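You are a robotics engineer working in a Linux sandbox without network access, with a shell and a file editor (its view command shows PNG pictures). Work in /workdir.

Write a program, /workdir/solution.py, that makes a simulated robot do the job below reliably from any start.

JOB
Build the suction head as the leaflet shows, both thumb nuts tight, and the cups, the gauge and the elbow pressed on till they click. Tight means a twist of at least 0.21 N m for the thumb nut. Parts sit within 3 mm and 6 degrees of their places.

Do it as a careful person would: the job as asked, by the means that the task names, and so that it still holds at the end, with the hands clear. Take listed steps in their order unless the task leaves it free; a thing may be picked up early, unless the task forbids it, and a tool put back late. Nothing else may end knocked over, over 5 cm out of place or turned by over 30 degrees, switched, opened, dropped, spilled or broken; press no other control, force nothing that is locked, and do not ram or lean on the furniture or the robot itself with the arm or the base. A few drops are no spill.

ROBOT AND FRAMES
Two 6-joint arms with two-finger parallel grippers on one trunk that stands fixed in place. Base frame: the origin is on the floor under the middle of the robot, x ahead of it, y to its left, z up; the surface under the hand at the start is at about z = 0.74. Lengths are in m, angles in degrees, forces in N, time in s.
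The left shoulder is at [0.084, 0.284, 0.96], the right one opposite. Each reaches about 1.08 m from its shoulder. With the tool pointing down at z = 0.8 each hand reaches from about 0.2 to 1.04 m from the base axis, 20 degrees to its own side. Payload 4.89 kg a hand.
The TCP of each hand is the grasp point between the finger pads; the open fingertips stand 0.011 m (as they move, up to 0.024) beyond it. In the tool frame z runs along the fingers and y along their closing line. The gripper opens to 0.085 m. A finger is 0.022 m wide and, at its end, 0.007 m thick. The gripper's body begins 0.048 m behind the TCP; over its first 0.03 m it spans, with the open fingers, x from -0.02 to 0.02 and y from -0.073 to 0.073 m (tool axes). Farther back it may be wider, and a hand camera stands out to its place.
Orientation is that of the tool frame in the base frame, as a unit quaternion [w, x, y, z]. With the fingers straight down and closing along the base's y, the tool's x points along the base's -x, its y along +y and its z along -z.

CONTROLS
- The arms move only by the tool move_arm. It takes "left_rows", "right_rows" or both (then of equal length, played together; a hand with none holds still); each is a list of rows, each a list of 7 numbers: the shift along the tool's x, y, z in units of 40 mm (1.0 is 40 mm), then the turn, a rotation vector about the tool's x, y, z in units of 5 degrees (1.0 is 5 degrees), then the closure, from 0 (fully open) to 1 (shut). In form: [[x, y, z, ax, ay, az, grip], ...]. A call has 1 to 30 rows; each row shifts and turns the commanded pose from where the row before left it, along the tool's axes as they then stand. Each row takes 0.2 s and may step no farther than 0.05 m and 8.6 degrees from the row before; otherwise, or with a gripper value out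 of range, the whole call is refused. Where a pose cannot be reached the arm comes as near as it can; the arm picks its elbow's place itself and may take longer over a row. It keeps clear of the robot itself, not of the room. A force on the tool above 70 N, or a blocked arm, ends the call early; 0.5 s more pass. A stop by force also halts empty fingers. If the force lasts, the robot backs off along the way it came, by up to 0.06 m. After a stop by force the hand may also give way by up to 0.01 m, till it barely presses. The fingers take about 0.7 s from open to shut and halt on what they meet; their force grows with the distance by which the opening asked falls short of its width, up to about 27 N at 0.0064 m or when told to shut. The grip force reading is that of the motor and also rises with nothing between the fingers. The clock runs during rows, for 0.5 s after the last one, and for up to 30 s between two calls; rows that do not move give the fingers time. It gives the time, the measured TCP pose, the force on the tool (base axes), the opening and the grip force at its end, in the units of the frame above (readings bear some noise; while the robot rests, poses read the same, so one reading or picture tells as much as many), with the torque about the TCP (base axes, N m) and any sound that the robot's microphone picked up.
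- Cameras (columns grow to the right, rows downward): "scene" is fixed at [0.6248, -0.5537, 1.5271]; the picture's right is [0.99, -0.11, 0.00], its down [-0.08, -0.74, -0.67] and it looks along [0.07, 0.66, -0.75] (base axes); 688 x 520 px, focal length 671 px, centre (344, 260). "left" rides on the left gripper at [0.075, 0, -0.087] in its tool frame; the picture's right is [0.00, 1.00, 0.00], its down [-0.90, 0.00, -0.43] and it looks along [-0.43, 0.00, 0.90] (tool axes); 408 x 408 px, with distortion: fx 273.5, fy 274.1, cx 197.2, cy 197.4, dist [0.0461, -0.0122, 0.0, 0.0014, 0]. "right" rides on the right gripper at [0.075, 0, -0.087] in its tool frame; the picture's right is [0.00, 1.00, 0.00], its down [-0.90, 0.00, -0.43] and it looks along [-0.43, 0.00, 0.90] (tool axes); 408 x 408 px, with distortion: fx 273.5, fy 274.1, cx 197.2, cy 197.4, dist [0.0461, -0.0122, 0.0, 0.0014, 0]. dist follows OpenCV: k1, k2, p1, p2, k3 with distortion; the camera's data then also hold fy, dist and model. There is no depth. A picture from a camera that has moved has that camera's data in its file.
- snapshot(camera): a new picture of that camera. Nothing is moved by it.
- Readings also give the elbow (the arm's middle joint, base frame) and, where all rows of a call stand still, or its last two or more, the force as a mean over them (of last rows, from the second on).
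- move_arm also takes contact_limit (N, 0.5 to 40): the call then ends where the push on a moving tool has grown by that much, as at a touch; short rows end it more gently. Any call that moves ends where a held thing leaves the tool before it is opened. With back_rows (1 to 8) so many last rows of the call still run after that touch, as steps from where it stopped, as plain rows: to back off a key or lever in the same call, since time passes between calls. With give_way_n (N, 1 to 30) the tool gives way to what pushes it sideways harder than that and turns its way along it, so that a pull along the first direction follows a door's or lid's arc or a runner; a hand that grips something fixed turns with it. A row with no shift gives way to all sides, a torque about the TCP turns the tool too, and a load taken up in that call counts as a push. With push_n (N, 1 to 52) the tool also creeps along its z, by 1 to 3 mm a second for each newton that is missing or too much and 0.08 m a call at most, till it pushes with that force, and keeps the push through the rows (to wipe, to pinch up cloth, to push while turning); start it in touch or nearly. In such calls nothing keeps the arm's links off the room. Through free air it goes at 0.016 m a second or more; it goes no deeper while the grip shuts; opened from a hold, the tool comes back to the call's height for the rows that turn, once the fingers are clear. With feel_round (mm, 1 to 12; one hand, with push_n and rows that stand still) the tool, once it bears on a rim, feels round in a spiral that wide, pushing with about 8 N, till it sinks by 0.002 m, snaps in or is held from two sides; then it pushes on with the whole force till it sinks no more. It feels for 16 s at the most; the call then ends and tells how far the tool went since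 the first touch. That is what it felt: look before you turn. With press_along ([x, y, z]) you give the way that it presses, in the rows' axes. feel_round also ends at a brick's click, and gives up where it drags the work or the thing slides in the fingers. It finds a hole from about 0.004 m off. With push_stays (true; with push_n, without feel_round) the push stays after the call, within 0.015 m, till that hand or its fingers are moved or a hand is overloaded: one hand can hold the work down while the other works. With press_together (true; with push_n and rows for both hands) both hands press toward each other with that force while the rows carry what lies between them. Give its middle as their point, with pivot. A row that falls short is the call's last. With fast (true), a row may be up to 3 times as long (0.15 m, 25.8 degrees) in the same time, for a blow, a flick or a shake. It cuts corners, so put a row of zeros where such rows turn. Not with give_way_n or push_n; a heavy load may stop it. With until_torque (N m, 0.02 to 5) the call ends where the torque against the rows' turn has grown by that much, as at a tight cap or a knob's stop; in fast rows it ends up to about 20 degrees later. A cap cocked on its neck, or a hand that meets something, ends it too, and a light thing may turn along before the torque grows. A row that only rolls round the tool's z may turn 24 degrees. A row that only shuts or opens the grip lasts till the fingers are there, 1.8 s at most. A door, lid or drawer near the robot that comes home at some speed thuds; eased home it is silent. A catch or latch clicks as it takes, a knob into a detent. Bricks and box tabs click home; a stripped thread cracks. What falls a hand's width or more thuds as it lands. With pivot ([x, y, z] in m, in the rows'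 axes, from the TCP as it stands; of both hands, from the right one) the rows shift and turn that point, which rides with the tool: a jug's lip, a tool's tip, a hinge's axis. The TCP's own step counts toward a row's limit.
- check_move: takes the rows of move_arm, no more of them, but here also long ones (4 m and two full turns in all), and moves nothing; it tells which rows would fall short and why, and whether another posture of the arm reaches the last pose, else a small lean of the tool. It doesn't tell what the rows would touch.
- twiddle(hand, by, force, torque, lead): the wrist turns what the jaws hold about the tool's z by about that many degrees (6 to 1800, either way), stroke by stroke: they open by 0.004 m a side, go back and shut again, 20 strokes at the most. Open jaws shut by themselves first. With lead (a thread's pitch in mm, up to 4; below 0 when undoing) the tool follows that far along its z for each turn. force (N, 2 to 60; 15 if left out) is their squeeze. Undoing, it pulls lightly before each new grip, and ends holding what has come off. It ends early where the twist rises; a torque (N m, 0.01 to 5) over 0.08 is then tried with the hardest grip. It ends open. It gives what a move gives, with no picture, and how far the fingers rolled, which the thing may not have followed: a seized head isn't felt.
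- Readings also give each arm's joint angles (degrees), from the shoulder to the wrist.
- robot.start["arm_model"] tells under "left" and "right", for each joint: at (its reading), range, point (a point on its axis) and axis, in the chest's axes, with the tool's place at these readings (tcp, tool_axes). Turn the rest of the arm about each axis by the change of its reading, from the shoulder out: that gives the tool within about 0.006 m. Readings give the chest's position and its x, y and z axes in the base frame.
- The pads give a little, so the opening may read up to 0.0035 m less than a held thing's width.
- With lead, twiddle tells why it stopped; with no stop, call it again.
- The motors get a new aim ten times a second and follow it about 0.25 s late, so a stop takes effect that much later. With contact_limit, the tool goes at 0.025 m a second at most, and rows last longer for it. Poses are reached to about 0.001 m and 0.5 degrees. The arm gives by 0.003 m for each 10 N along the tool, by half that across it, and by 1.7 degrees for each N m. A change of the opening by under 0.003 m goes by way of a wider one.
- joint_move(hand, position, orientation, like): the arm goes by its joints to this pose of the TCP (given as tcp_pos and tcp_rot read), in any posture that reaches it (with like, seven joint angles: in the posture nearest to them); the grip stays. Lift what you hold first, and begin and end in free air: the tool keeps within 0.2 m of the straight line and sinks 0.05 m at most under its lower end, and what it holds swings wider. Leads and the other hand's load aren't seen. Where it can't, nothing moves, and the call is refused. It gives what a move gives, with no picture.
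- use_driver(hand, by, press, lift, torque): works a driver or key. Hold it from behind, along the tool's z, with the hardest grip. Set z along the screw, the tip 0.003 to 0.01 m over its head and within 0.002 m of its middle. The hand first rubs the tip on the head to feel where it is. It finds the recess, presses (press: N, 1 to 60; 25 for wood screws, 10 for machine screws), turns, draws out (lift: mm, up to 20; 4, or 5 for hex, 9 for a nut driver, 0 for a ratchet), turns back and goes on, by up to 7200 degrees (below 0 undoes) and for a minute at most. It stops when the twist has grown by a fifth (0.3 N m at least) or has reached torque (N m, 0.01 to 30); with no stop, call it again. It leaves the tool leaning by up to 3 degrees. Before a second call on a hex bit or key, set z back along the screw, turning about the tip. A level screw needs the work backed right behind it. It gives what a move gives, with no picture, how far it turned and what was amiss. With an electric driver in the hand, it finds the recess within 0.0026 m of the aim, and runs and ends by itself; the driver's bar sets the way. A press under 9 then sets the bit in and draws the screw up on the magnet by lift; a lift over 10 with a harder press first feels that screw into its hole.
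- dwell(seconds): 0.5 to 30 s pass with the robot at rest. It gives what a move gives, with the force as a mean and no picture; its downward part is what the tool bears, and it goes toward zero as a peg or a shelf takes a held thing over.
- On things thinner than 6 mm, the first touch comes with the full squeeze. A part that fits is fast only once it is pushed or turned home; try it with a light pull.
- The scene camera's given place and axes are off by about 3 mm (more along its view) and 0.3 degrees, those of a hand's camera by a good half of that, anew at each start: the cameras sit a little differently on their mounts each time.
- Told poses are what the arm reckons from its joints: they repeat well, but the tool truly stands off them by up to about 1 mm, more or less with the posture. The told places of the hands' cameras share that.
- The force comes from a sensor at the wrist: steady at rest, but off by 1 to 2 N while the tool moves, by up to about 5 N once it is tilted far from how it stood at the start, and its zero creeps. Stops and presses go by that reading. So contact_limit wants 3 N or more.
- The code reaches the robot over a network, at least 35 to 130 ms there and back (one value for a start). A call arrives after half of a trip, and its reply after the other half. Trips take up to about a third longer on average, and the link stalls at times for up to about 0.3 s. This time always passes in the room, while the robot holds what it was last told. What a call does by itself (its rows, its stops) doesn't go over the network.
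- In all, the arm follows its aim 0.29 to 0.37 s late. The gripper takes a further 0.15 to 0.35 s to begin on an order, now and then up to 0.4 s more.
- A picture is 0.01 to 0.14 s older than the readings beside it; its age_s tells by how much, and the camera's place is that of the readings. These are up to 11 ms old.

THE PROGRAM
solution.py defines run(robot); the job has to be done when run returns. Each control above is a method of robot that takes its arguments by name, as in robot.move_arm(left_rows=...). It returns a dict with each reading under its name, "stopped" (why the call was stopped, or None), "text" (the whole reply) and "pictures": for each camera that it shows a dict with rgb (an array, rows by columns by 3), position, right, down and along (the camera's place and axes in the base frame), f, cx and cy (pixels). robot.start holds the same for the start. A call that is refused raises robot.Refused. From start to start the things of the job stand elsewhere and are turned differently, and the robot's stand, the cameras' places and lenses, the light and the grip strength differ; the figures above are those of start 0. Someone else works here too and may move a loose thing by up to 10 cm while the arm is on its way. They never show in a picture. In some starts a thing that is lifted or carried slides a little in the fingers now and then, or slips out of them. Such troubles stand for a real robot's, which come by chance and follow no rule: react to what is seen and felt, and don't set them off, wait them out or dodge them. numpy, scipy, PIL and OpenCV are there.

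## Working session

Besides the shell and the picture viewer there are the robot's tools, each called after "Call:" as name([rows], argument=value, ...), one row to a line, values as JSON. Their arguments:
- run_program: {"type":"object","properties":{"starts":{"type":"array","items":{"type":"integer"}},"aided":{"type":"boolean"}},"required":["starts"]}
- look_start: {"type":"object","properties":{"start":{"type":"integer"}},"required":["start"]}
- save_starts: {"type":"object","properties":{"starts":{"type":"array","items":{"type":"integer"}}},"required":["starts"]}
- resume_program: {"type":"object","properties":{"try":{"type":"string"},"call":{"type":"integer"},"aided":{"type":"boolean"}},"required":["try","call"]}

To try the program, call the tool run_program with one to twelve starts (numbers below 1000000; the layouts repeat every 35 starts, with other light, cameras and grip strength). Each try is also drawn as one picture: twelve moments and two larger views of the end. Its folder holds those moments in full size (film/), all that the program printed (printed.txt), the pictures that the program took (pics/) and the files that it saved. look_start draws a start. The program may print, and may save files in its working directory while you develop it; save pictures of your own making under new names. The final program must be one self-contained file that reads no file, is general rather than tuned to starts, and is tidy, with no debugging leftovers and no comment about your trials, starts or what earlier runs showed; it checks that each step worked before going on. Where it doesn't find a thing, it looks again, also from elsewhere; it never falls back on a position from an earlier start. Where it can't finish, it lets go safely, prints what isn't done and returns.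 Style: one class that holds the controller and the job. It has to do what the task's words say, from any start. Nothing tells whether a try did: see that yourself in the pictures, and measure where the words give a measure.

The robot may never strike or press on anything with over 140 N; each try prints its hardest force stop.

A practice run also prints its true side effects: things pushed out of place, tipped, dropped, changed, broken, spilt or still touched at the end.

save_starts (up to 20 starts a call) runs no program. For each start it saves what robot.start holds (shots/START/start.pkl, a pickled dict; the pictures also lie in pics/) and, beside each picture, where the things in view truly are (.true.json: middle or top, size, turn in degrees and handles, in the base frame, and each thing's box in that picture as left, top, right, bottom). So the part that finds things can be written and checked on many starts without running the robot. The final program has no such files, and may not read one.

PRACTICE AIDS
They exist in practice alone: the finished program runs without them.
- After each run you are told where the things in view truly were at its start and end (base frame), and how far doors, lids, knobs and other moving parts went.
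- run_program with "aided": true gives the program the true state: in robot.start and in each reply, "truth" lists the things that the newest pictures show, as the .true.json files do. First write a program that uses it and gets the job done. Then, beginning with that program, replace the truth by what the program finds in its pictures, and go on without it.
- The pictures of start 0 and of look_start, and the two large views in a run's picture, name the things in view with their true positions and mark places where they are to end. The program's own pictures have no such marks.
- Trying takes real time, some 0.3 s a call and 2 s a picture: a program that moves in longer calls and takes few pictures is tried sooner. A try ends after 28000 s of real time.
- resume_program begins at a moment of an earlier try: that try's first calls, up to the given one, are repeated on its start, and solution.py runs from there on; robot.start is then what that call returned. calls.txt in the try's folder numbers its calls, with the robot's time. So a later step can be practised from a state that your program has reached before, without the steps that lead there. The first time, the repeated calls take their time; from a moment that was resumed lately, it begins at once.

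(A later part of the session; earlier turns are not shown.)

```bash
cd /workdir && cat src/10_geometry.py src/20_vision.py
```

```text
"""Builds the suction head of the leaflet with two arms and their cameras.

Every thing is known by its shape. It is found by colour, and its pose is then measured by
fitting the edges of that shape to pictures. A pose is a pair (position, rotation matrix).
"""
import itertools
import re
from functools import lru_cache
from types import SimpleNamespace as Record

import cv2
import numpy as np
from scipy.spatial import ConvexHull, cKDTree
from scipy.spatial.transform import Rotation

MM = 0.001
X, Y, Z = EYE = np.eye(3)
FINGERS_DOWN = np.diag([-1.0, 1.0, -1.0])
TABLE = 0.740


# ---------------------------------------------------------------- poses

def first(pair):
    return pair[0]


def unit(v):
    return v / np.maximum(np.linalg.norm(v, axis=-1, keepdims=True), 1e-12)


def length(v):
    return np.linalg.norm(v, axis=-1)


def turn(axis, degrees):
    return cv2.Rodrigues(unit(np.asarray(axis, float)) * np.radians(degrees))[0]


def turn_vector(rotation):
    return Rotation.from_matrix(rotation).as_rotvec(degrees=True)


def angle(a, b):
    return np.degrees(np.arccos(np.clip(unit(a) @ unit(b), -1, 1)))


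def heading(v):
    return np.degrees(np.arctan2(v[1], v[0]))


def wrap(degrees):
    return (degrees + 180) % 360 - 180


def turn_onto(a, b):
    """The least rotation that takes the direction a to b."""
    axis = np.cross(a, b)
    return turn(axis if length(axis) > 1e-9 else np.cross(a, X + 0.3 * Y), angle(a, b))


def chain(a, b):
    return a[0] + a[1] @ b[0], a[1] @ b[1]


def inverse(pose):
    return -pose[1].T @ pose[0], pose[1].T


def carry(pose, points):
    return np.asarray(points) @ pose[1].T + pose[0]


def shifted(pose, by):
    return pose[0] + by, pose[1]


# ---------------------------------------------------------------- shapes (sizes in mm)

def ring(radius, z, at=(0, 0), sides=32):
    a = np.arange(sides) * 2 * np.pi / sides
    return np.c_[at[0] + radius * np.cos(a), at[1] + radius * np.sin(a), np.full(sides, z)]


def cone(r0, z0, r1, z1, at=(0, 0), sides=32):
    return np.r_[ring(r0, z0, at, sides), ring(r1, z1, at, sides)]


def rod(radius, z0, z1, at=(0, 0), sides=32):
    return cone(radius, z0, radius, z1, at, sides)


def block(xs, ys, zs):
    return np.array(list(itertools.product(xs, ys, zs)), float)


def bore(radius, z, at=(0, 0), facing=1):
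    return ring(radius, z, at, 20), facing * Z


def shape(bodies, bores=(), spacing=1.5):
    """A union of convex bodies, with points along each line that can show as an edge."""
    edges, planes, cloud = [], [], []
    for corners in bodies:
        hull = ConvexHull(corners)
        planes.append(np.unique(hull.equations.round(6), axis=0) * [1, 1, 1, MM])
        for face, (ids, others) in enumerate(zip(hull.simplices, hull.neighbors)):
            for k, other in enumerate(others):
                n1, n2 = hull.equations[[face, other], :3]
                if other > face and n1 @ n2 < 0.9999:
                    a, b = corners[np.delete(ids, k)]
                    count = max(1, round(length(b - a) / spacing))
                    edges += [(a + (b - a) * (i + 0.5) / count, unit(b - a), n1, n2)
                              for i in range(count)]
            a, b, c = corners[ids]
            count = int(max(length(b - a), length(c - a)) / 3) + 1
            i, j = np.triu_indices(count + 1)
            cloud.append(a + (np.outer(i, b - a) + np.outer(count - j, c - a)) / count)
    for points, normal in bores:
        along = unit(np.roll(points, -1, 0) - np.roll(points, 1, 0))
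        edges += [(p, t, normal, normal) for p, t in zip(points, along)]
    points, along, n1, n2 = np.array(edges).transpose(1, 0, 2)
    cloud = np.concatenate(cloud)
    cloud = cloud[np.argsort(-length(cloud - cloud.mean(0)))]
    cloud = cloud[np.unique((cloud / (2 * spacing + 1)).round(), axis=0, return_index=True)[1]]
    corners = np.concatenate(bodies) * MM
    return Record(bodies=[b * MM for b in bodies], planes=planes, cloud=cloud * MM, corners=corners,
                  middle=(corners.min(0) + corners.max(0)) / 2, points=points * MM, along=along,
                  n1=n1, n2=n2, crease=~np.isclose((n1 * n2).sum(1), 0.95, atol=0.0499))


STEM_HOLES = [(x, 22) for x in (-66, -22, 22, 66)]
POSTS = [(-116, 22), (116, 22)]
GAUGE_PORT, AIR_PORT = (-44, -22), (44, -22)
RACK_HOLES = [(x, y) for x in (-60, 0) for y in (-30, 30)]
SPARE_HOLES = [(65, -30), (65, 30)]
PEGS = [(x, y) for x in (-72, -24, 24, 72) for y in (2, 52)] + [(-40, -53), (40, -53)]

SHAPES = {
    "manifold": shape([block((-132, 132), (-42, 42), (0, 20))]
                      + [rod(6.5, 20, 49.5, at) for at in POSTS]
                      + [rod(4, 49.5, 69, at) for at in POSTS],
                      [bore(5.2, 20, at) for at in STEM_HOLES]
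                      + [bore(4.15, 20, at) for at in (GAUGE_PORT, AIR_PORT)], 3),
    "rack": shape([block((-95, 95), (-60, 60), (0, 18))],
                  [bore(4.5, 18, at) for at in SPARE_HOLES]
                  + [bore(5.5, 18, at) for at in RACK_HOLES], 3),
    "plate": shape([block((-98, 98), (-81, 81), (0, 8))] + [rod(2, 8, 12, at) for at in PEGS], [], 3),
    "rest": shape([block((x - 6, x + 6), (-22, 22), (0, 14)) for x in (-78, 78)]
                  + [block((-78, 78), (-6, 6), (0, 4))], [], 3),
    "leaflet": shape([np.r_[block((-212, 212), (0, 160), (0, 3)), block((-212, 212), [135], [267])]], [], 5),
    "wall": shape([block((0, 1300), (130, 131), (0, 750))], [], 22),
    "bar": shape([block((-128, 128), (-12, 12), (0, 6))],
                 [bore(4.5, 6, (x, 0)) for x, _ in STEM_HOLES + POSTS], 2.5),
    "stem": shape([np.r_[ring(4, 0), rod(5, 1, 12)], rod(8, 12, 18), rod(4, 18, 63),
                   np.r_[rod(3, 63, 73), ring(2, 74)]], [bore(1.3, 74)]),
    "sleeve": shape([rod(8, 0, 24)], [bore(4.4, 24), bore(4.4, 0, facing=-1)]),
    "nut": shape([rod(8, 0, 4), rod(13.7, 4, 15)], [bore(4.2, 15), bore(4.8, 0, facing=-1)]),
    "cup": shape([rod(7, 0, 9), cone(7, 9, 12.3, 12.5), cone(12.3, 12.5, 8.5, 16.8),
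                  cone(8.5, 16.8, 14.1, 23.9)], [bore(4.4, 0, facing=-1)]),
    "gauge": shape([rod(4, 0.5, 12), rod(6.5, 12, 22),
                    np.r_[rod(20, 22.5, 38.7), ring(19.85, 39.2), ring(19.55, 39.6), ring(19, 40)]],
                   [bore(1.7, 40)]),
    "elbow": shape([rod(4, 0.5, 12), rod(7.2, 12, 17.2, sides=6),
                    block((-7.1, 7.1), (-7.1, 7.1), (17.2, 34.5)),
                    rod(6.5, 7.1, 18, (27, 0))[:, ::-1], rod(6.9, 18, 21.1, (27, 0))[:, ::-1]],
                   [(ring(3.8, 21.1, (27, 0), 20)[:, ::-1], X)]),
}

# tilts: how it can lie. The rest are mm above its foot: where it is thickest, the band on which
# the fingers bear, how low a fingertip should and may come, and how far it slides to its seat.
PARTS = {kind: Record(tilts=tilts, thickest=thickest, band=band, tip=tip, lowest=lowest, slide=slide,
                      spigot=kind in ("stem", "gauge", "elbow"))
         for kind, tilts, thickest, band, tip, lowest, slide in [
             ("stem", (0, 25, 50, 68, 82, 95, 106, 118), 15, (26, 63), 44, 19.5, 12),
             ("sleeve", (0, 90), 12, (0, 24), 8, 2, 56),
             ("bar", (0,), 3, (0, 6), -4, -12, 32),
             ("nut", (0, 22, 45, 90, 180), 9, (4, 15), 4.5, 2, 13),
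             ("cup", (0, 67, 81, 180), 15, (20, 24), 9, 4, 10),
             ("gauge", (0, 54, 90, 180), 31, (23, 39), 22, 15, 12),
             ("elbow", (0, 48, -90, 180), 25, (17, 34), 19, 14.5, 12)]}
BELLOWS = (11, 14), 24.6  # the band and the width by which a cup is taken from behind
STEM_ENDS = [((12, 18), 16), ((56, 73), 8)]  # the same for a stem whose middle is hemmed in

# The leaflet, step by step: each part and its pose in the manifold's frame.
LEAFLET = [(kind, (np.array([x, y, z]) * MM, turn(Z, yaw)))
           for kind, places, z, yaw in [
               ("stem", STEM_HOLES, 8, 0), ("sleeve", STEM_HOLES, 26, 0), ("bar", [(0, 22)], 50, 0),
               ("nut", POSTS, 56, 0), ("cup", STEM_HOLES, 72, 0), ("gauge", [GAUGE_PORT], 8, 0),
               ("elbow", [AIR_PORT], 8, -90)]
           for x, y in places]
CLICKING = ("cup", "gauge", "elbow")
FASTENED = CLICKING + ("nut",)


def thing_at(kind, pose):
    return Record(kind=kind, model=SHAPES[kind], pose=pose, seat=None, merit=1)


def middle_of(thing):
    return carry(thing.pose, thing.model.middle)


def fingertip(gap):
    """How far the fingertips stand beyond the TCP at this opening."""
    return np.sqrt(0.0572 ** 2 - (gap / 2 - 0.0055) ** 2) - 0.0330


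def hand_blocks(gap):
    """Fingers, links, body, camera and wrist as boxes in the tool frame: (low, high) in mm."""
    half, tip = gap / 2 / MM, fingertip(gap) / MM
    side = [((-11, half, tip - 38), (11, half + 7.5, tip)),
            ((-8, half + 7, tip - 38), (8, half + 14, tip - 6)),
            ((-14, half, tip - 58), (14, half + 32, tip - 37)),
            ((-20, half, -95), (20, (half + 100) / 2, -46)),
            ((-20, 0, -95), (20, 72, -62))]
    both = [box for a, b in side for box in ((a, b), ((a[0], -b[1], a[2]), (b[0], -a[1], b[2])))]
    middle = [((-31, -40, -100), (31, 40, -68)), ((-40, -40, -300), (40, 40, -93)),
              ((-57, -20, -120), (-30, 20, -78)), ((38, -18, -125), (97, 18, -82))]
    return np.array(both + middle, float)


@lru_cache(maxsize=None)
def hand_shape(gap_mm):
    return shape([block(*zip(*b)) for b in hand_blocks(gap_mm * MM)[:10]], spacing=20)


# ---------------------------------------------------------------- measuring in pictures

BOARDS = ["plate", "rack", "manifold", "bar"]


def make_view(picture):
    u, _, vt = np.linalg.svd(np.array([picture[k] for k in ("right", "down", "along")], float).T)
    lens = np.array([[picture["f"], 0, picture["cx"]],
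                     [0, picture.get("fy", picture["f"]), picture["cy"]], [0, 0, 1.0]])
    rgb = np.asarray(picture["rgb"], np.float32)
    dist = np.array(picture.get("dist", np.zeros(5)), float)
    pixels = np.mgrid[:rgb.shape[1], :rgb.shape[0]].T.reshape(-1, 1, 2).astype(np.float32)
    flat = cv2.undistortPoints(pixels, lens, dist).reshape(*rgb.shape[:2], 2)
    return Record(rgb=rgb, eye=np.array(picture["position"], float), axes=u @ vt, lens=lens, dist=dist,
                  rays=unit(np.dstack([flat, np.ones(rgb.shape[:2], np.float32)])),
                  depth=np.full(rgb.shape[:2], 9, np.float32), ground=np.ones(rgb.shape[:2], np.uint8))


def project(view, points):
    local = (np.asarray(points) - view.eye) @ view.axes
    x, y = np.moveaxis(np.clip(local[..., :2] / np.maximum(local[..., 2:], 1e-3), -1.6, 1.6), -1, 0)
    k1, k2, p1, p2, k3 = view.dist
    r2 = x * x + y * y
    near = np.minimum(r2, 1.5)
    gain = 1 + near * (k1 + near * (k2 + near * k3))
    bent = np.stack([x * gain + 2 * p1 * x * y + p2 * (r2 + 2 * x * x),
                     y * gain + 2 * p2 * x * y + p1 * (r2 + 2 * y * y)], -1)
    return bent * view.lens.diagonal()[:2] + view.lens[:2, 2]


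def sample(image, pixels):
    pixels = np.asarray(pixels, np.float32)
    return cv2.remap(image, pixels[..., 0], pixels[..., 1], cv2.INTER_LINEAR,
                     borderMode=cv2.BORDER_REPLICATE)


def lookup(image, pixels):
    """The image at the nearest pixels, and zero along and beyond its border."""
    height, width = image.shape
    u, v = np.moveaxis(np.round(pixels).astype(int), -1, 0)
    inside = (u > 2) & (v > 2) & (u < width - 3) & (v < height - 3)
    return inside * image[v.clip(0, height - 1), u.clip(0, width - 1)]


def in_sight(view, points):
    return length(points - view.eye) < lookup(view.depth, project(view, points)) + 6 * MM


def silhouette(view, model, pose):
    mask = np.zeros(view.depth.shape, np.uint8)
    for body in model.bodies:
        outline = cv2.convexHull((project(view, carry(pose, body)) * 16).astype(np.int32))
        cv2.fillConvexPoly(mask, outline, 1, cv2.LINE_8, 4)
    return mask


def disc(radius):
    return cv2.getStructuringElement(cv2.MORPH_ELLIPSE, (2 * radius + 1,) * 2)


def knowing(view, things):
    """The view with these things drawn into its maps.

    depth tells how far one sees at each pixel. ground is 1 where that should be the table, a
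    number of its own on the top of each board, and 0 on the rest of what is known.
    """
    depth, ground = np.full_like(view.depth, 9), np.zeros_like(view.ground)
    for thing in things:
        eye = carry(inverse(thing.pose), view.eye)
        for body, planes in zip(thing.model.bodies, thing.model.planes):
            pixels = project(view, carry(thing.pose, body)).astype(int)
            margin = 2 + np.ptp(pixels, axis=0).max() // 4
            (u0, v0), (u1, v1) = np.maximum([pixels.min(0) - margin, pixels.max(0) + margin], 0)
            window = np.s_[v0:v1, u0:u1] if margin < 80 else np.s_[:, :]
            normals = (planes[:, :3] @ thing.pose[1].T @ view.axes).astype(np.float32)
            rate = np.tensordot(normals, view.rays[window], (1, 2)) + np.float32(1e-12)
            cut = -(planes[:, :3] @ eye + planes[:, 3]).astype(np.float32)[:, None, None] / rate
            enter, leave = np.where(rate < 0, cut, 0).max(0), np.where(rate > 0, cut, 9).min(0)
            hit = (enter < leave) & (enter < depth[window])
            depth[window][hit], ground[window][hit] = enter[hit], 0
            if thing.kind in BOARDS and body is thing.model.bodies[0]:
                ground[window][hit & (enter == cut[planes[:, 2].argmax()])] = 2 + BOARDS.index(thing.kind)
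    depth = cv2.erode(depth, disc(3))
    ground = np.where(depth < view.depth + 6 * MM, cv2.erode(ground, disc(2)), view.ground)
    return Record(**{**vars(view), "depth": np.minimum(depth, view.depth),
                     "ground": np.where(depth < 9, ground, view.ground)})


def visible_edges(view, model, pose):
    """Points of the shape that show as edges: in its frame, in the picture, and their normals."""
    to_eye = carry(inverse(pose), view.eye) - model.points
    front1, front2 = (to_eye * model.n1).sum(1) > 0, (to_eye * model.n2).sum(1) > 0
    ids = np.flatnonzero((front1 != front2) | (model.crease & front1))
    for planes in model.planes:
        outside = model.points[ids] @ planes[:, :3].T + planes[:, 3] + 0.04 * MM
        rate = to_eye[ids] @ planes[:, :3].T + 1e-12
        cut = -outside / rate
        enter, leave = np.where(rate < 0, cut, 0).max(1), np.where(rate > 0, cut, 1).min(1)
        ids = ids[enter >= leave]
    ids = ids[in_sight(view, carry(pose, model.points[ids]))]
    pixels = project(view, carry(pose, model.points[ids]))
    step = project(view, carry(pose, model.points[ids] + 0.1 * MM * model.along[ids])) - pixels
    return model.points[ids], pixels, unit(step[:, ::-1] * [1, -1])


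def nearest_edges(view, pixels, normals, reach):
    """How far along each normal the picture has an edge (pixels), and how clear it is (0..1)."""
    steps = np.arange(-round(2 * reach) - 2, round(2 * reach) + 3) / 2
    line = pixels[:, None] + steps[:, None] * normals[:, None]
    aside = normals[:, None, ::-1] * [1, -1]
    profile = sum(sample(view.rgb, line + k * aside) for k in (-0.8, 0, 0.8)) / 3
    slope = length(profile[:, 2:] - profile[:, :-2])
    before, here, after = slope[:, :-2], slope[:, 1:-1], slope[:, 2:]
    clear = here ** 2 / (here ** 2 + (4 + 0.06 * profile[:, 2:-2].mean(2)) ** 2)
    worth = clear * here ** 0.3 * np.exp(-(steps[2:-2] / reach) ** 2)
    worth[(here < before) | (here < after)] = 0
    best = np.arange(len(pixels)), worth.argmax(1)
    bend = np.minimum(before[best] - 2 * here[best] + after[best], -1e-6)
    offset = steps[2:-2][best[1]] + np.clip(0.25 * (before[best] - after[best]) / bend, -0.5, 0.5)
    return offset, clear[best] * (worth[best] > 0)


def edge_terms(view, model, pose, reach):
    """Each edge point: where it is, pixels across the edge for a metre's shift, miss, weight."""
    local, pixels, normals = visible_edges(view, model, pose)
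    if len(local) < 4:
        return np.zeros((0, 3)), np.zeros((0, 3)), np.zeros(0), np.zeros(0)
    points = carry(pose, local)
    moved = project(view, points[:, None] + 1e-5 * EYE) - pixels[:, None]
    miss, clear = nearest_edges(view, pixels, normals, reach)
    weight = clear / (1 + (miss / (0.35 * reach)) ** 2) ** 1.5
    return points, (moved * normals[:, None]).sum(2) / 1e-5, miss, weight


def freedoms(shifts=(), turns=()):
    return np.array([[*v, 0, 0, 0] for v in shifts] + [[0, 0, 0, *v] for v in turns], float).T


ANY_WAY = freedoms(EYE, EYE)
LEVEL = freedoms(EYE, [Z])
SLIDING = freedoms([X, Y], [Z])


def fit_pose(model, pose, views, ways=ANY_WAY, reaches=(6, 5, 4, 3, 2.5, 2, 1.5, 1.5)):
    """Moves the pose in the given ways till the shape's edges lie on those of the pictures."""
    size = length(np.ptp(model.corners, axis=0)) / 2
    damping = ways.T @ np.diag([1, 1, 1] + [size ** 2] * 3) @ ways * 5e5
    for reach in reaches:
        middle = carry(pose, model.middle)
        points, gain, miss, weight = map(np.concatenate, zip(
            *(edge_terms(view, model, pose, reach) for view in views)))
        slopes = np.c_[gain, np.cross(points - middle, gain)] @ ways
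        step = ways @ np.linalg.solve(slopes.T * weight @ slopes + damping, slopes.T @ (weight * miss))
        rotation = cv2.Rodrigues(step[3:])[0]
        pose = middle + step[:3] + rotation @ (pose[0] - middle), rotation @ pose[1]
    return pose


def support(model, pose, views):
    """The share of the shape's edges that the pictures show at this pose."""
    weights = np.concatenate([[]] + [edge_terms(view, model, pose, 3)[3] for view in views])
    return weights.sum() / (len(weights) + 5)


def fit_mount(model, pose, views):
    """Shift and turn of a hand camera (tool frame) with which all views of a thing on the table agree."""
    apparent = [fit_pose(model, slide_search(model, pose, [view], 12 * MM)[1], [view], LEVEL) for view in views]
    rough = np.linalg.lstsq(np.concatenate([np.c_[-view.tool[1], X, Y] for view in views]),
                            np.concatenate([seen[0] - pose[0] for seen in apparent]), rcond=0.05)[0]
    mount, pose = np.r_[rough[:3], 0, 0, 0], shifted(pose, np.r_[rough[3:], 0])
    prior = np.diag([0, 0, 1e14, 0] + [1 / 0.002 ** 2] * 3 + [1 / 0.004 ** 2] * 3) * 5
    for reach in (6, 5, 4, 3, 2.5, 2, 1.5, 1.5):
        normal, right = prior + 1e-3 * np.eye(10), -prior @ np.r_[np.zeros(4), mount]
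        for view in (remounted(view, mount) for view in views):
            points, gain, miss, weight = edge_terms(view, model, pose, reach)
            slopes = np.c_[gain, np.cross(points - pose[0], gain)[:, 2], -gain @ view.tool[1],
                           -np.cross(points - view.eye, gain) @ view.tool[1]]
            normal = normal + slopes.T * weight @ slopes
            right = right + slopes.T @ (weight * miss)
        step = np.linalg.solve(normal, right)
        pose = pose[0] + step[:3], turn(Z, np.degrees(step[3])) @ pose[1]
        mount += step[4:]
    return mount, pose


def remounted(view, mount):
    axes = view.tool[1]
    return Record(**{**vars(view), "eye": view.eye + axes @ mount[:3],
                     "axes": cv2.Rodrigues(axes @ mount[3:])[0] @ view.axes})
```

Call:
run_program(starts=[42,62,63,64,66,67,68,69,36,37,40,49])

```text
start 42: the program ran to its end; ended at 965 s after 566 calls; force stops 0; side effects: none; picture: runs/022_start42/film.png
truly, at the start (base frame, m): vacuum manifold middle [0.783, 0.07, 0.774], turned -97.0 degrees; brass stem middle [0.633, 0.313, 0.783], turned -89.0 degrees; nylon sleeve middle [0.751, -0.118, 0.752], turned 142.0 degrees; brass stem middle [0.635, 0.253, 0.783], turned -89.0 degrees; nylon sleeve middle [0.792, -0.144, 0.752], turned -157.0 degrees; brass stem middle [0.693, 0.315, 0.783], turned -89.0 degrees; nylon sleeve middle [0.646, -0.284, 0.748], turned 88.0 degrees; brass stem middle [0.695, 0.255, 0.783], turned -89.0 degrees; nylon sleeve middle [0.72, -0.208, 0.76], turned -108.0 degrees; clamp bar middle [0.893, 0.055, 0.757], turned -82.0 degrees; suction cup middle [0.602, -0.097, 0.752], turned 105.0 degrees; suction cup middle [0.981, -0.099, 0.752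], turned 11.0 degrees; suction cup middle [0.948, -0.205, 0.752], turned 11.0 degrees; suction cup middle [0.928, -0.283, 0.752], turned 68.0 degrees; thumb nut middle [0.886, -0.107, 0.747], turned -106.0 degrees; thumb nut middle [0.846, -0.242, 0.755], turned 58.0 degrees
truly, at the end (base frame, m): vacuum manifold middle [0.781, 0.071, 0.774], turned -97.0 degrees; brass stem middle [0.795, 0.003, 0.784], turned -110.0 degrees; nylon sleeve middle [0.811, 0.134, 0.778], turned 156.0 degrees; brass stem middle [0.805, 0.09, 0.784], turned -93.0 degrees; nylon sleeve middle [0.805, 0.09, 0.778], turned -168.0 degrees; brass stem middle [0.801, 0.047, 0.784], turned -110.0 degrees; nylon sleeve middle [0.795, 0.003, 0.778], turned 55.0 degrees; brass stem middle [0.811, 0.134, 0.784], turned -93.0 degrees; nylon sleeve middle [0.8, 0.047, 0.778], turned -70.0 degrees; clamp bar middle [0.802, 0.068, 0.793], turned -97.0 degrees; suction cup middle [0.805, 0.09, 0.824], turned 84.0 degrees; suction cup middle [0.811, 0.134, 0.824], turned 40.0 degrees; suction cup middle [0.801, 0.047, 0.824], turned 50.0 degrees; suction cup middle [0.795, 0.003, 0.824], turned 90.0 degrees; thumb nut middle [0.816, 0.183, 0.803], turned -110.0 degrees; thumb nut middle [0.79, -0.047, 0.803], turned 58.0 degrees

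start 62: the program ran to its end; ended at 1051 s after 571 calls; force stops 0; side effects: none; picture: runs/022_start62/film.png
truly, at the start (base frame, m): vacuum manifold middle [0.666, 0.12, 0.774], turned -118.0 degrees; brass stem middle [0.628, 0.372, 0.783], turned -85.0 degrees; nylon sleeve middle [0.77, -0.302, 0.752], turned -42.0 degrees; brass stem middle [0.633, 0.312, 0.783], turned -85.0 degrees; nylon sleeve middle [0.712, -0.341, 0.752], turned -173.0 degrees; brass stem middle [0.688, 0.377, 0.783], turned -85.0 degrees; nylon sleeve middle [0.841, -0.175, 0.752], turned -128.0 degrees; brass stem middle [0.693, 0.318, 0.783], turned -85.0 degrees; nylon sleeve middle [0.789, 0.214, 0.752], turned -86.0 degrees; clamp bar middle [0.882, 0.101, 0.757], turned -90.0 degrees; suction cup middle [0.549, -0.13, 0.752], turned 133.0 degrees; suction cup middle [0.825, 0.027, 0.752], turned -159.0 degrees; suction cup middle [0.919, -0.231, 0.752], turned 51.0 degrees; suction cup middle [0.866, -0.11, 0.752], turned -19.0 degrees; thumb nut middle [0.6, -0.062, 0.747], turned 145.0 degrees; thumb nut middle [0.638, -0.225, 0.755], turned 13.0 degrees
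truly, at the end (base frame, m): vacuum manifold middle [0.666, 0.119, 0.774], turned -118.0 degrees; brass stem middle [0.675, 0.089, 0.784], turned -112.0 degrees; nylon sleeve middle [0.675, 0.089, 0.778], turned 5.0 degrees; brass stem middle [0.696, 0.129, 0.784], turned -98.0 degrees; nylon sleeve middle [0.655, 0.051, 0.778], turned -129.0 degrees; brass stem middle [0.655, 0.051, 0.784], turned -112.0 degrees; nylon sleeve middle [0.696, 0.129, 0.778], turned -112.0 degrees; brass stem middle [0.716, 0.168, 0.784], turned -98.0 degrees; nylon sleeve middle [0.717, 0.167, 0.778], turned -96.0 degrees; clamp bar middle [0.685, 0.11, 0.793], turned -118.0 degrees; suction cup middle [0.675, 0.089, 0.824], turned 150.0 degrees; suction cup middle [0.716, 0.168, 0.824], turned -142.0 degrees; suction cup middle [0.655, 0.051, 0.824], turned 78.0 degrees; suction cup middle [0.696, 0.129, 0.824], turned -2.0 degrees; thumb nut middle [0.739, 0.212, 0.803], turned 157.0 degrees; thumb nut middle [0.631, 0.007, 0.803], turned 12.0 degrees
Trying again: no gauge is where it was last seen.

start 63: the program ran to its end; ended at 992 s after 555 calls; force stops 0; side effects: none; picture: runs/022_start63/film.png
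truly, at the start (base frame, m): vacuum manifold middle [0.788, -0.075, 0.774], turned 106.0 degrees; brass stem middle [0.732, 0.175, 0.783], turned -85.0 degrees; nylon sleeve middle [0.891, -0.394, 0.752], turned 103.0 degrees; brass stem middle [0.738, 0.115, 0.783], turned -85.0 degrees; nylon sleeve middle [0.755, -0.337, 0.76], turned -2.0 degrees; brass stem middle [0.792, 0.18, 0.783], turned -85.0 degrees; nylon sleeve middle [0.937, -0.411, 0.752], turned 120.0 degrees; brass stem middle [0.797, 0.12, 0.783], turned -85.0 degrees; nylon sleeve middle [0.814, -0.509, 0.752], turned -53.0 degrees; clamp bar middle [0.921, -0.065, 0.757], turned -82.0 degrees; suction cup middle [0.896, -0.338, 0.752], turned 150.0 degrees; suction cup middle [0.875, -0.436, 0.752], turned -109.0 degrees; suction cup middle [0.888, -0.493, 0.752], turned -174.0 degrees; suction cup middle [0.979, -0.282, 0.752], turned 13.0 degrees; thumb nut middle [0.69, -0.464, 0.747], turned -22.0 degrees; thumb nut middle [0.737, -0.39, 0.755], turned -104.0 degrees
truly, at the end (base frame, m): vacuum manifold middle [0.787, -0.075, 0.774], turned 106.0 degrees; brass stem middle [0.76, -0.06, 0.784], turned -144.0 degrees; brass stem middle [0.772, -0.102, 0.784], turned -100.0 degrees; clamp bar middle [0.766, -0.081, 0.793], turned -74.0 degrees; suction cup middle [0.783, -0.145, 0.824], turned 165.0 degrees; suction cup middle [0.76, -0.06, 0.824], turned -79.0 degrees; suction cup middle [0.748, -0.018, 0.824], turned -143.0 degrees; suction cup middle [0.772, -0.102, 0.824], turned 29.0 degrees; thumb nut middle [0.734, 0.03, 0.803], turned 7.0 degrees; thumb nut middle [0.797, -0.193, 0.803], turned -112.0 degrees; vacuum gauge middle [0.82, -0.112, 0.768], turned -120.0 degrees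; air elbow middle [0.803, -0.025, 0.766], turned 106.0 degrees

start 64: the program ran to its end; ended at 933 s after 526 calls; force stops 0; side effects: none; picture: runs/022_start64/film.png
truly, at the start (base frame, m): vacuum manifold middle [0.737, 0.029, 0.774], turned -99.0 degrees; brass stem middle [0.65, 0.314, 0.783], turned -82.0 degrees; nylon sleeve middle [0.835, -0.447, 0.752], turned -146.0 degrees; brass stem middle [0.659, 0.255, 0.783], turned -82.0 degrees; nylon sleeve middle [0.637, 0.142, 0.752], turned -28.0 degrees; brass stem middle [0.71, 0.323, 0.783], turned -82.0 degrees; nylon sleeve middle [0.793, -0.263, 0.76], turned 33.0 degrees; brass stem middle [0.718, 0.263, 0.783], turned -82.0 degrees; nylon sleeve middle [0.634, -0.349, 0.76], turned -29.0 degrees; clamp bar middle [0.848, -0.005, 0.757], turned -86.0 degrees; suction cup middle [0.715, -0.169, 0.752], turned -62.0 degrees; suction cup middle [0.569, 0.031, 0.752], turned 2.0 degrees; suction cup middle [0.663, -0.161, 0.752], turned 111.0 degrees; suction cup middle [0.908, -0.2, 0.752], turned 0.0 degrees; thumb nut middle [0.564, -0.26, 0.747], turned 55.0 degrees; thumb nut middle [0.899, -0.317, 0.747], turned -159.0 degrees
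truly, at the end (base frame, m): vacuum manifold middle [0.739, 0.024, 0.774], turned -99.0 degrees; brass stem middle [0.751, -0.044, 0.784], turned -113.0 degrees; nylon sleeve middle [0.752, -0.044, 0.778], turned -106.0 degrees; brass stem middle [0.764, 0.043, 0.784], turned -87.0 degrees; nylon sleeve middle [0.771, 0.087, 0.778], turned -8.0 degrees; brass stem middle [0.758, -0.001, 0.784], turned -108.0 degrees; nylon sleeve middle [0.765, 0.043, 0.778], turned 51.0 degrees; brass stem middle [0.771, 0.086, 0.784], turned -88.0 degrees; nylon sleeve middle [0.758, 0.0, 0.778], turned 7.0 degrees; clamp bar middle [0.76, 0.022, 0.793], turned -99.0 degrees; suction cup middle [0.764, 0.043, 0.824], turned -55.0 degrees; suction cup middle [0.771, 0.086, 0.824], turned -7.0 degrees; suction cup middle [0.758, -0.001, 0.824], turned 86.0 degrees; suction cup middle [0.751, -0.044, 0.824], turned 35.0 degrees; thumb nut middle [0.779, 0.136, 0.803], turned 76.0 degrees; thumb nut middle [0.743, -0.094, 0.803], turned -161.0 degrees

start 66: the program ran to its end; ended at 974 s after 541 calls; force stops 0; side effects: none; picture: runs/022_start66/film.png
truly, at the start (base frame, m): vacuum manifold middle [0.71, 0.052, 0.774], turned -89.0 degrees; brass stem middle [0.735, 0.399, 0.783], turned -119.0 degrees; nylon sleeve middle [0.717, -0.169, 0.76], turned 91.0 degrees; brass stem middle [0.706, 0.346, 0.783], turned -119.0 degrees; nylon sleeve middle [0.652, -0.222, 0.76], turned -175.0 degrees; brass stem middle [0.787, 0.369, 0.783], turned -119.0 degrees; nylon sleeve middle [0.785, 0.142, 0.752], turned -116.0 degrees; brass stem middle [0.758, 0.317, 0.783], turned -119.0 degrees; nylon sleeve middle [0.795, -0.116, 0.752], turned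 77.0 degrees; clamp bar middle [0.863, 0.096, 0.757], turned -92.0 degrees; suction cup middle [0.572, -0.05, 0.752], turned 143.0 degrees; suction cup middle [0.572, 0.047, 0.752], turned -74.0 degrees; suction cup middle [0.578, -0.341, 0.752], turned -7.0 degrees; suction cup middle [0.541, -0.149, 0.752], turned -154.0 degrees; thumb nut middle [0.86, -0.173, 0.747], turned 140.0 degrees; thumb nut middle [0.845, -0.095, 0.747], turned -154.0 degrees
truly, at the end (base frame, m): vacuum manifold middle [0.709, 0.053, 0.774], turned -89.0 degrees; brass stem middle [0.732, -0.013, 0.784], turned -147.0 degrees; nylon sleeve middle [0.731, 0.032, 0.778], turned 107.0 degrees; brass stem middle [0.731, 0.075, 0.784], turned -145.0 degrees; nylon sleeve middle [0.732, -0.013, 0.778], turned -158.0 degrees; brass stem middle [0.731, 0.031, 0.784], turned -149.0 degrees; nylon sleeve middle [0.73, 0.119, 0.778], turned -163.0 degrees; brass stem middle [0.73, 0.119, 0.784], turned -134.0 degrees; nylon sleeve middle [0.731, 0.075, 0.778], turned 82.0 degrees; clamp bar middle [0.73, 0.053, 0.793], turned -89.0 degrees; suction cup middle [0.731, 0.075, 0.824], turned 130.0 degrees; suction cup middle [0.73, 0.119, 0.824], turned -74.0 degrees; suction cup middle [0.732, -0.013, 0.824], turned 23.0 degrees; suction cup middle [0.731, 0.031, 0.824], turned -109.0 degrees; thumb nut middle [0.733, -0.063, 0.803], turned 120.0 degrees; thumb nut middle [0.729, 0.169, 0.803], turned -154.0 degrees

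start 67: the program ran to its end; ended at 952 s after 539 calls; force stops 0; side effects: none; picture: runs/022_start67/film.png
truly, at the start (base frame, m): vacuum manifold middle [0.721, 0.105, 0.774], turned -87.0 degrees; brass stem middle [0.722, 0.442, 0.783], turned -127.0 degrees; nylon sleeve middle [0.866, -0.104, 0.752], turned 55.0 degrees; brass stem middle [0.686, 0.394, 0.783], turned -127.0 degrees; nylon sleeve middle [0.612, 0.202, 0.752], turned -102.0 degrees; brass stem middle [0.77, 0.407, 0.783], turned -127.0 degrees; nylon sleeve middle [0.544, -0.086, 0.752], turned 166.0 degrees; brass stem middle [0.734, 0.358, 0.783], turned -127.0 degrees; nylon sleeve middle [0.613, -0.089, 0.76], turned -45.0 degrees; clamp bar middle [0.818, 0.116, 0.757], turned -89.0 degrees; suction cup middle [0.608, 0.143, 0.752], turned 58.0 degrees; suction cup middle [0.57, 0.018, 0.752], turned -110.0 degrees; suction cup middle [0.912, -0.162, 0.752], turned 26.0 degrees; suction cup middle [0.536, -0.187, 0.752], turned 67.0 degrees; thumb nut middle [0.634, 0.03, 0.747], turned 14.0 degrees; thumb nut middle [0.749, -0.304, 0.747], turned -7.0 degrees
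truly, at the end (base frame, m): vacuum manifold middle [0.72, 0.105, 0.774], turned -88.0 degrees; brass stem middle [0.744, 0.04, 0.784], turned -153.0 degrees; nylon sleeve middle [0.743, 0.084, 0.778], turned 71.0 degrees; brass stem middle [0.741, 0.128, 0.784], turned -147.0 degrees; nylon sleeve middle [0.739, 0.172, 0.778], turned -147.0 degrees; brass stem middle [0.743, 0.083, 0.784], turned -145.0 degrees; nylon sleeve middle [0.745, 0.04, 0.778], turned 169.0 degrees; brass stem middle [0.739, 0.172, 0.784], turned -137.0 degrees; nylon sleeve middle [0.741, 0.128, 0.778], turned -27.0 degrees; clamp bar middle [0.742, 0.106, 0.793], turned -88.0 degrees; suction cup middle [0.739, 0.172, 0.824], turned 61.0 degrees; suction cup middle [0.741, 0.128, 0.824], turned -124.0 degrees; suction cup middle [0.743, 0.083, 0.824], turned 73.0 degrees; suction cup middle [0.744, 0.04, 0.824], turned 85.0 degrees; thumb nut middle [0.737, 0.222, 0.803], turned 9.0 degrees; thumb nut middle [0.747, -0.01, 0.803], turned -14.0 degrees

start 68: the program ran to its end; ended at 904 s after 519 calls; force stops 0; side effects: none; picture: runs/022_start68/film.png
truly, at the start (base frame, m): vacuum manifold middle [0.7, -0.022, 0.774], turned -117.0 degrees; brass stem middle [0.597, 0.226, 0.783], turned -58.0 degrees; nylon sleeve middle [0.744, -0.405, 0.76], turned -79.0 degrees; brass stem middle [0.628, 0.175, 0.783], turned -58.0 degrees; nylon sleeve middle [0.875, -0.329, 0.752], turned -27.0 degrees; brass stem middle [0.648, 0.257, 0.783], turned -58.0 degrees; nylon sleeve middle [0.855, -0.202, 0.752], turned 142.0 degrees; brass stem middle [0.679, 0.206, 0.783], turned -58.0 degrees; nylon sleeve middle [0.741, -0.371, 0.76], turned 140.0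 degrees; clamp bar middle [0.841, -0.007, 0.757], turned -89.0 degrees; suction cup middle [0.787, -0.196, 0.752], turned -111.0 degrees; suction cup middle [0.907, -0.178, 0.752], turned 85.0 degrees; suction cup middle [0.884, -0.273, 0.752], turned 65.0 degrees; suction cup middle [0.572, -0.321, 0.752], turned -100.0 degrees; thumb nut middle [0.683, -0.194, 0.747], turned -150.0 degrees; thumb nut middle [0.628, -0.389, 0.755], turned -36.0 degrees
truly, at the end (base frame, m): vacuum manifold middle [0.699, -0.022, 0.774], turned -117.0 degrees; brass stem middle [0.71, -0.051, 0.784], turned -83.0 degrees; nylon sleeve middle [0.69, -0.091, 0.778], turned -50.0 degrees; brass stem middle [0.749, 0.027, 0.784], turned -69.0 degrees; nylon sleeve middle [0.729, -0.012, 0.778], turned -5.0 degrees; brass stem middle [0.69, -0.091, 0.784], turned -129.0 degrees; nylon sleeve middle [0.749, 0.028, 0.778], turned 159.0 degrees; brass stem middle [0.729, -0.012, 0.784], turned -69.0 degrees; nylon sleeve middle [0.71, -0.051, 0.778], turned -153.0 degrees; clamp bar middle [0.719, -0.032, 0.793], turned -116.0 degrees; suction cup middle [0.749, 0.027, 0.824], turned -94.0 degrees; suction cup middle [0.729, -0.012, 0.824], turned 74.0 degrees; suction cup middle [0.71, -0.051, 0.824], turned 81.0 degrees; suction cup middle [0.69, -0.091, 0.824], turned -82.0 degrees; thumb nut middle [0.771, 0.072, 0.803], turned -141.0 degrees; thumb nut middle [0.667, -0.136, 0.803], turned -41.0 degrees

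start 69: the program ran to its end; ended at 1033 s after 563 calls; force stops 0; side effects: none; picture: runs/022_start69/film.png
truly, at the start (base frame, m): vacuum manifold middle [0.721, -0.054, 0.774], turned -104.0 degrees; brass stem middle [0.644, 0.243, 0.783], turned -53.0 degrees; nylon sleeve middle [0.774, -0.339, 0.76], turned -163.0 degrees; brass stem middle [0.68, 0.195, 0.783], turned -53.0 degrees; nylon sleeve middle [0.62, -0.015, 0.752], turned 110.0 degrees; brass stem middle [0.693, 0.279, 0.783], turned -53.0 degrees; nylon sleeve middle [0.599, -0.078, 0.752], turned 122.0 degrees; brass stem middle [0.728, 0.231, 0.783], turned -53.0 degrees; nylon sleeve middle [0.836, -0.372, 0.752], turned -48.0 degrees; clamp bar middle [0.835, -0.05, 0.757], turned -90.0 degrees; suction cup middle [0.849, -0.251, 0.752], turned 156.0 degrees; suction cup middle [0.831, -0.308, 0.752], turned 66.0 degrees; suction cup middle [0.651, -0.227, 0.752], turned 152.0 degrees; suction cup middle [0.541, -0.198, 0.752], turned 90.0 degrees; thumb nut middle [0.565, -0.322, 0.751], turned 162.0 degrees; thumb nut middle [0.54, -0.134, 0.747], turned 171.0 degrees
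truly, at the end (base frame, m): vacuum manifold middle [0.72, -0.053, 0.774], turned -104.0 degrees; brass stem middle [0.736, -0.08, 0.784], turned -85.0 degrees; nylon sleeve middle [0.737, -0.08, 0.778], turned -139.0 degrees; brass stem middle [0.757, 0.005, 0.784], turned -68.0 degrees; nylon sleeve middle [0.757, 0.004, 0.778], turned 141.0 degrees; brass stem middle [0.725, -0.123, 0.784], turned -83.0 degrees; nylon sleeve middle [0.746, -0.037, 0.778], turned 109.0 degrees; brass stem middle [0.746, -0.038, 0.784], turned -112.0 degrees; nylon sleeve middle [0.725, -0.123, 0.778], turned -31.0 degrees; clamp bar middle [0.741, -0.059, 0.793], turned -104.0 degrees; suction cup middle [0.746, -0.038, 0.824], turned -174.0 degrees; suction cup middle [0.725, -0.123, 0.824], turned 112.0 degrees; suction cup middle [0.757, 0.005, 0.824], turned 168.0 degrees; suction cup middle [0.736, -0.08, 0.824], turned 75.0 degrees; thumb nut middle [0.713, -0.171, 0.803], turned 151.0 degrees; thumb nut middle [0.77, 0.054, 0.803], turned 151.0 degrees

start 36: the program ran to its end; ended at 1083 s after 595 calls; force stops 0; side effects: none; picture: runs/022_start36/film.png
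truly, at the start (base frame, m): vacuum manifold middle [0.807, 0.039, 0.774], turned -92.0 degrees; brass stem middle [0.746, 0.31, 0.783], turned -100.0 degrees; nylon sleeve middle [0.765, -0.418, 0.752], turned 162.0 degrees; brass stem middle [0.735, 0.251, 0.783], turned -100.0 degrees; nylon sleeve middle [0.635, -0.214, 0.752], turned -66.0 degrees; brass stem middle [0.805, 0.3, 0.783], turned -100.0 degrees; nylon sleeve middle [0.68, -0.052, 0.752], turned -156.0 degrees; brass stem middle [0.794, 0.241, 0.783], turned -100.0 degrees; nylon sleeve middle [0.729, 0.128, 0.752], turned -80.0 degrees; clamp bar middle [0.939, 0.017, 0.757], turned -104.0 degrees; suction cup middle [0.715, -0.309, 0.76], turned 78.0 degrees; suction cup middle [1.004, -0.227, 0.752], turned 41.0 degrees; suction cup middle [0.833, -0.15, 0.752], turned 129.0 degrees; suction cup middle [0.79, -0.29, 0.76], turned 38.0 degrees; thumb nut middle [0.743, -0.375, 0.751], turned -8.0 degrees; thumb nut middle [0.898, -0.324, 0.755], turned -17.0 degrees
truly, at the end (base frame, m): vacuum manifold middle [0.806, 0.039, 0.774], turned -92.0 degrees; brass stem middle [0.825, -0.028, 0.784], turned -116.0 degrees; nylon sleeve middle [0.825, -0.028, 0.778], turned -138.0 degrees; brass stem middle [0.828, 0.06, 0.784], turned -114.0 degrees; nylon sleeve middle [0.827, 0.016, 0.778], turned -26.0 degrees; brass stem middle [0.827, 0.016, 0.784], turned -117.0 degrees; nylon sleeve middle [0.829, 0.06, 0.778], turned -138.0 degrees; brass stem middle [0.83, 0.104, 0.784], turned -116.0 degrees; nylon sleeve middle [0.829, 0.104, 0.778], turned -78.0 degrees; clamp bar middle [0.827, 0.039, 0.793], turned -92.0 degrees; suction cup middle [0.825, -0.028, 0.824], turned 120.0 degrees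; suction cup middle [0.828, 0.06, 0.824], turned 9.0 degrees; suction cup middle [0.83, 0.104, 0.824], turned 155.0 degrees; suction cup middle [0.827, 0.016, 0.824], turned 82.0 degrees; thumb nut middle [0.824, -0.077, 0.803], turned 2.0 degrees; thumb nut middle [0.832, 0.154, 0.803], turned -11.0 degrees
Trying again: the nut has been moved.
Trying again: no nut is where it was last seen.

start 37: the program ran to its end; ended at 1274 s after 721 calls; force stops 0; side effects: none; picture: runs/022_start37/film.png
truly, at the start (base frame, m): vacuum manifold middle [0.766, 0.093, 0.774], turned -100.0 degrees; brass stem middle [0.7, 0.379, 0.783], turned -90.0 degrees; nylon sleeve middle [0.863, -0.386, 0.752], turned 42.0 degrees; brass stem middle [0.7, 0.319, 0.783], turned -90.0 degrees; nylon sleeve middle [0.698, -0.314, 0.76], turned -136.0 degrees; brass stem middle [0.76, 0.379, 0.783], turned -90.0 degrees; nylon sleeve middle [0.592, 0.064, 0.752], turned -61.0 degrees; brass stem middle [0.76, 0.319, 0.783], turned -90.0 degrees; nylon sleeve middle [0.916, -0.072, 0.752], turned 28.0 degrees; clamp bar middle [0.921, 0.086, 0.757], turned -80.0 degrees; suction cup middle [0.677, -0.098, 0.752], turned 109.0 degrees; suction cup middle [0.787, -0.084, 0.752], turned -13.0 degrees; suction cup middle [0.965, -0.203, 0.752], turned 154.0 degrees; suction cup middle [0.749, -0.34, 0.751], turned 25.0 degrees; thumb nut middle [0.61, 0.0, 0.747], turned -23.0 degrees; thumb nut middle [0.969, -0.1, 0.747], turned -75.0 degrees
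truly, at the end (base frame, m): vacuum manifold middle [0.765, 0.093, 0.774], turned -100.0 degrees; brass stem middle [0.776, 0.025, 0.784], turned -114.0 degrees; nylon sleeve middle [0.776, 0.024, 0.778], turned 90.0 degrees; brass stem middle [0.791, 0.111, 0.784], turned -98.0 degrees; nylon sleeve middle [0.783, 0.068, 0.778], turned -101.0 degrees; brass stem middle [0.783, 0.068, 0.784], turned -115.0 degrees; nylon sleeve middle [0.798, 0.155, 0.778], turned -41.0 degrees; brass stem middle [0.798, 0.155, 0.784], turned -101.0 degrees; nylon sleeve middle [0.791, 0.111, 0.778], turned 47.0 degrees; clamp bar middle [0.787, 0.09, 0.793], turned -100.0 degrees; suction cup middle [0.791, 0.111, 0.824], turned 176.0 degrees; suction cup middle [0.798, 0.155, 0.824], turned 7.0 degrees; suction cup middle [0.783, 0.068, 0.824], turned -156.0 degrees; suction cup middle [0.776, 0.025, 0.824], turned 54.0 degrees; thumb nut middle [0.807, 0.204, 0.803], turned -23.0 degrees; thumb nut middle [0.767, -0.025, 0.803], turned -177.0 degrees
Trying again: the sleeve slipped out of the fingers.
Trying again: the sleeve is not on its seat.
Trying again: the nut slipped out of the fingers.
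Trying again: the nut slipped out of the fingers.

start 40: the program ran to its end; ended at 1016 s after 563 calls; force stops 0; side effects: none; picture: runs/022_start40/film.png
truly, at the start (base frame, m): vacuum manifold middle [0.659, 0.039, 0.774], turned -109.0 degrees; brass stem middle [0.569, 0.286, 0.783], turned -88.0 degrees; nylon sleeve middle [0.705, -0.179, 0.748], turned 177.0 degrees; brass stem middle [0.57, 0.226, 0.783], turned -88.0 degrees; nylon sleeve middle [0.653, -0.278, 0.76], turned 38.0 degrees; brass stem middle [0.629, 0.287, 0.783], turned -88.0 degrees; nylon sleeve middle [0.658, -0.144, 0.752], turned 178.0 degrees; brass stem middle [0.63, 0.227, 0.783], turned -88.0 degrees; nylon sleeve middle [0.726, -0.163, 0.752], turned -67.0 degrees; clamp bar middle [0.834, -0.006, 0.757], turned -70.0 degrees; suction cup middle [0.494, -0.348, 0.752], turned 41.0 degrees; suction cup middle [0.754, -0.445, 0.752], turned 152.0 degrees; suction cup middle [0.532, -0.156, 0.752], turned 108.0 degrees; suction cup middle [0.519, -0.335, 0.752], turned 58.0 degrees; thumb nut middle [0.831, -0.281, 0.747], turned 179.0 degrees; thumb nut middle [0.638, -0.389, 0.747], turned 41.0 degrees
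truly, at the end (base frame, m): vacuum manifold middle [0.659, 0.039, 0.774], turned -110.0 degrees; brass stem middle [0.657, -0.031, 0.784], turned -110.0 degrees; nylon sleeve middle [0.672, 0.011, 0.778], turned -125.0 degrees; brass stem middle [0.687, 0.052, 0.784], turned -137.0 degrees; nylon sleeve middle [0.657, -0.03, 0.778], turned 66.0 degrees; brass stem middle [0.672, 0.011, 0.784], turned -124.0 degrees; nylon sleeve middle [0.702, 0.094, 0.778], turned -141.0 degrees; brass stem middle [0.702, 0.094, 0.784], turned -94.0 degrees; nylon sleeve middle [0.687, 0.052, 0.778], turned -56.0 degrees; clamp bar middle [0.68, 0.031, 0.793], turned -110.0 degrees; suction cup middle [0.672, 0.011, 0.824], turned 68.0 degrees; suction cup middle [0.657, -0.031, 0.824], turned -167.0 degrees; suction cup middle [0.702, 0.094, 0.824], turned 126.0 degrees; suction cup middle [0.687, 0.052, 0.824], turned -108.0 degrees; thumb nut middle [0.719, 0.141, 0.803], turned -177.0 degrees; thumb nut middle [0.641, -0.078, 0.803], turned 49.0 degrees

start 49: the program ran to its end; ended at 1014 s after 586 calls; force stops 0; side effects: none; picture: runs/022_start49/film.png
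truly, at the start (base frame, m): vacuum manifold middle [0.594, -0.107, 0.774], turned 94.0 degrees; brass stem middle [0.716, 0.151, 0.783], turned -92.0 degrees; nylon sleeve middle [0.802, -0.432, 0.76], turned 131.0 degrees; brass stem middle [0.714, 0.091, 0.783], turned -92.0 degrees; nylon sleeve middle [0.649, -0.497, 0.752], turned -156.0 degrees; brass stem middle [0.776, 0.149, 0.783], turned -92.0 degrees; nylon sleeve middle [0.86, -0.343, 0.752], turned -111.0 degrees; brass stem middle [0.774, 0.089, 0.783], turned -92.0 degrees; nylon sleeve middle [0.737, -0.231, 0.752], turned 39.0 degrees; clamp bar middle [0.83, -0.095, 0.757], turned -87.0 degrees; suction cup middle [0.553, -0.35, 0.752], turned 164.0 degrees; suction cup middle [0.92, -0.428, 0.752], turned 16.0 degrees; suction cup middle [0.809, -0.273, 0.752], turned -25.0 degrees; suction cup middle [0.545, -0.284, 0.752], turned 34.0 degrees; thumb nut middle [0.565, -0.457, 0.747], turned -24.0 degrees; thumb nut middle [0.804, -0.541, 0.747], turned 53.0 degrees
truly, at the end (base frame, m): vacuum manifold middle [0.594, -0.107, 0.774], turned 94.0 degrees; brass stem middle [0.571, -0.086, 0.784], turned -116.0 degrees; nylon sleeve middle [0.571, -0.086, 0.778], turned 164.0 degrees; brass stem middle [0.577, -0.174, 0.784], turned -107.0 degrees; nylon sleeve middle [0.568, -0.042, 0.778], turned -121.0 degrees; brass stem middle [0.568, -0.043, 0.784], turned -117.0 degrees; brass stem middle [0.573, -0.13, 0.784], turned -118.0 degrees; nylon sleeve middle [0.577, -0.174, 0.778], turned 33.0 degrees; clamp bar middle [0.572, -0.108, 0.793], turned -86.0 degrees; suction cup middle [0.573, -0.13, 0.824], turned -177.0 degrees; suction cup middle [0.568, -0.043, 0.824], turned 66.0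 degrees; suction cup middle [0.571, -0.086, 0.824], turned -6.0 degrees; suction cup middle [0.577, -0.174, 0.824], turned 38.0 degrees; air elbow middle [0.62, -0.061, 0.766], turned 94.0 degrees; peg board middle [0.71, -0.383, 0.747], turned -90.0 degrees
Trying again: the sleeve has been moved.
Trying again: no sleeve is where it was last seen.
Trying again: the rack is not where it was.
```

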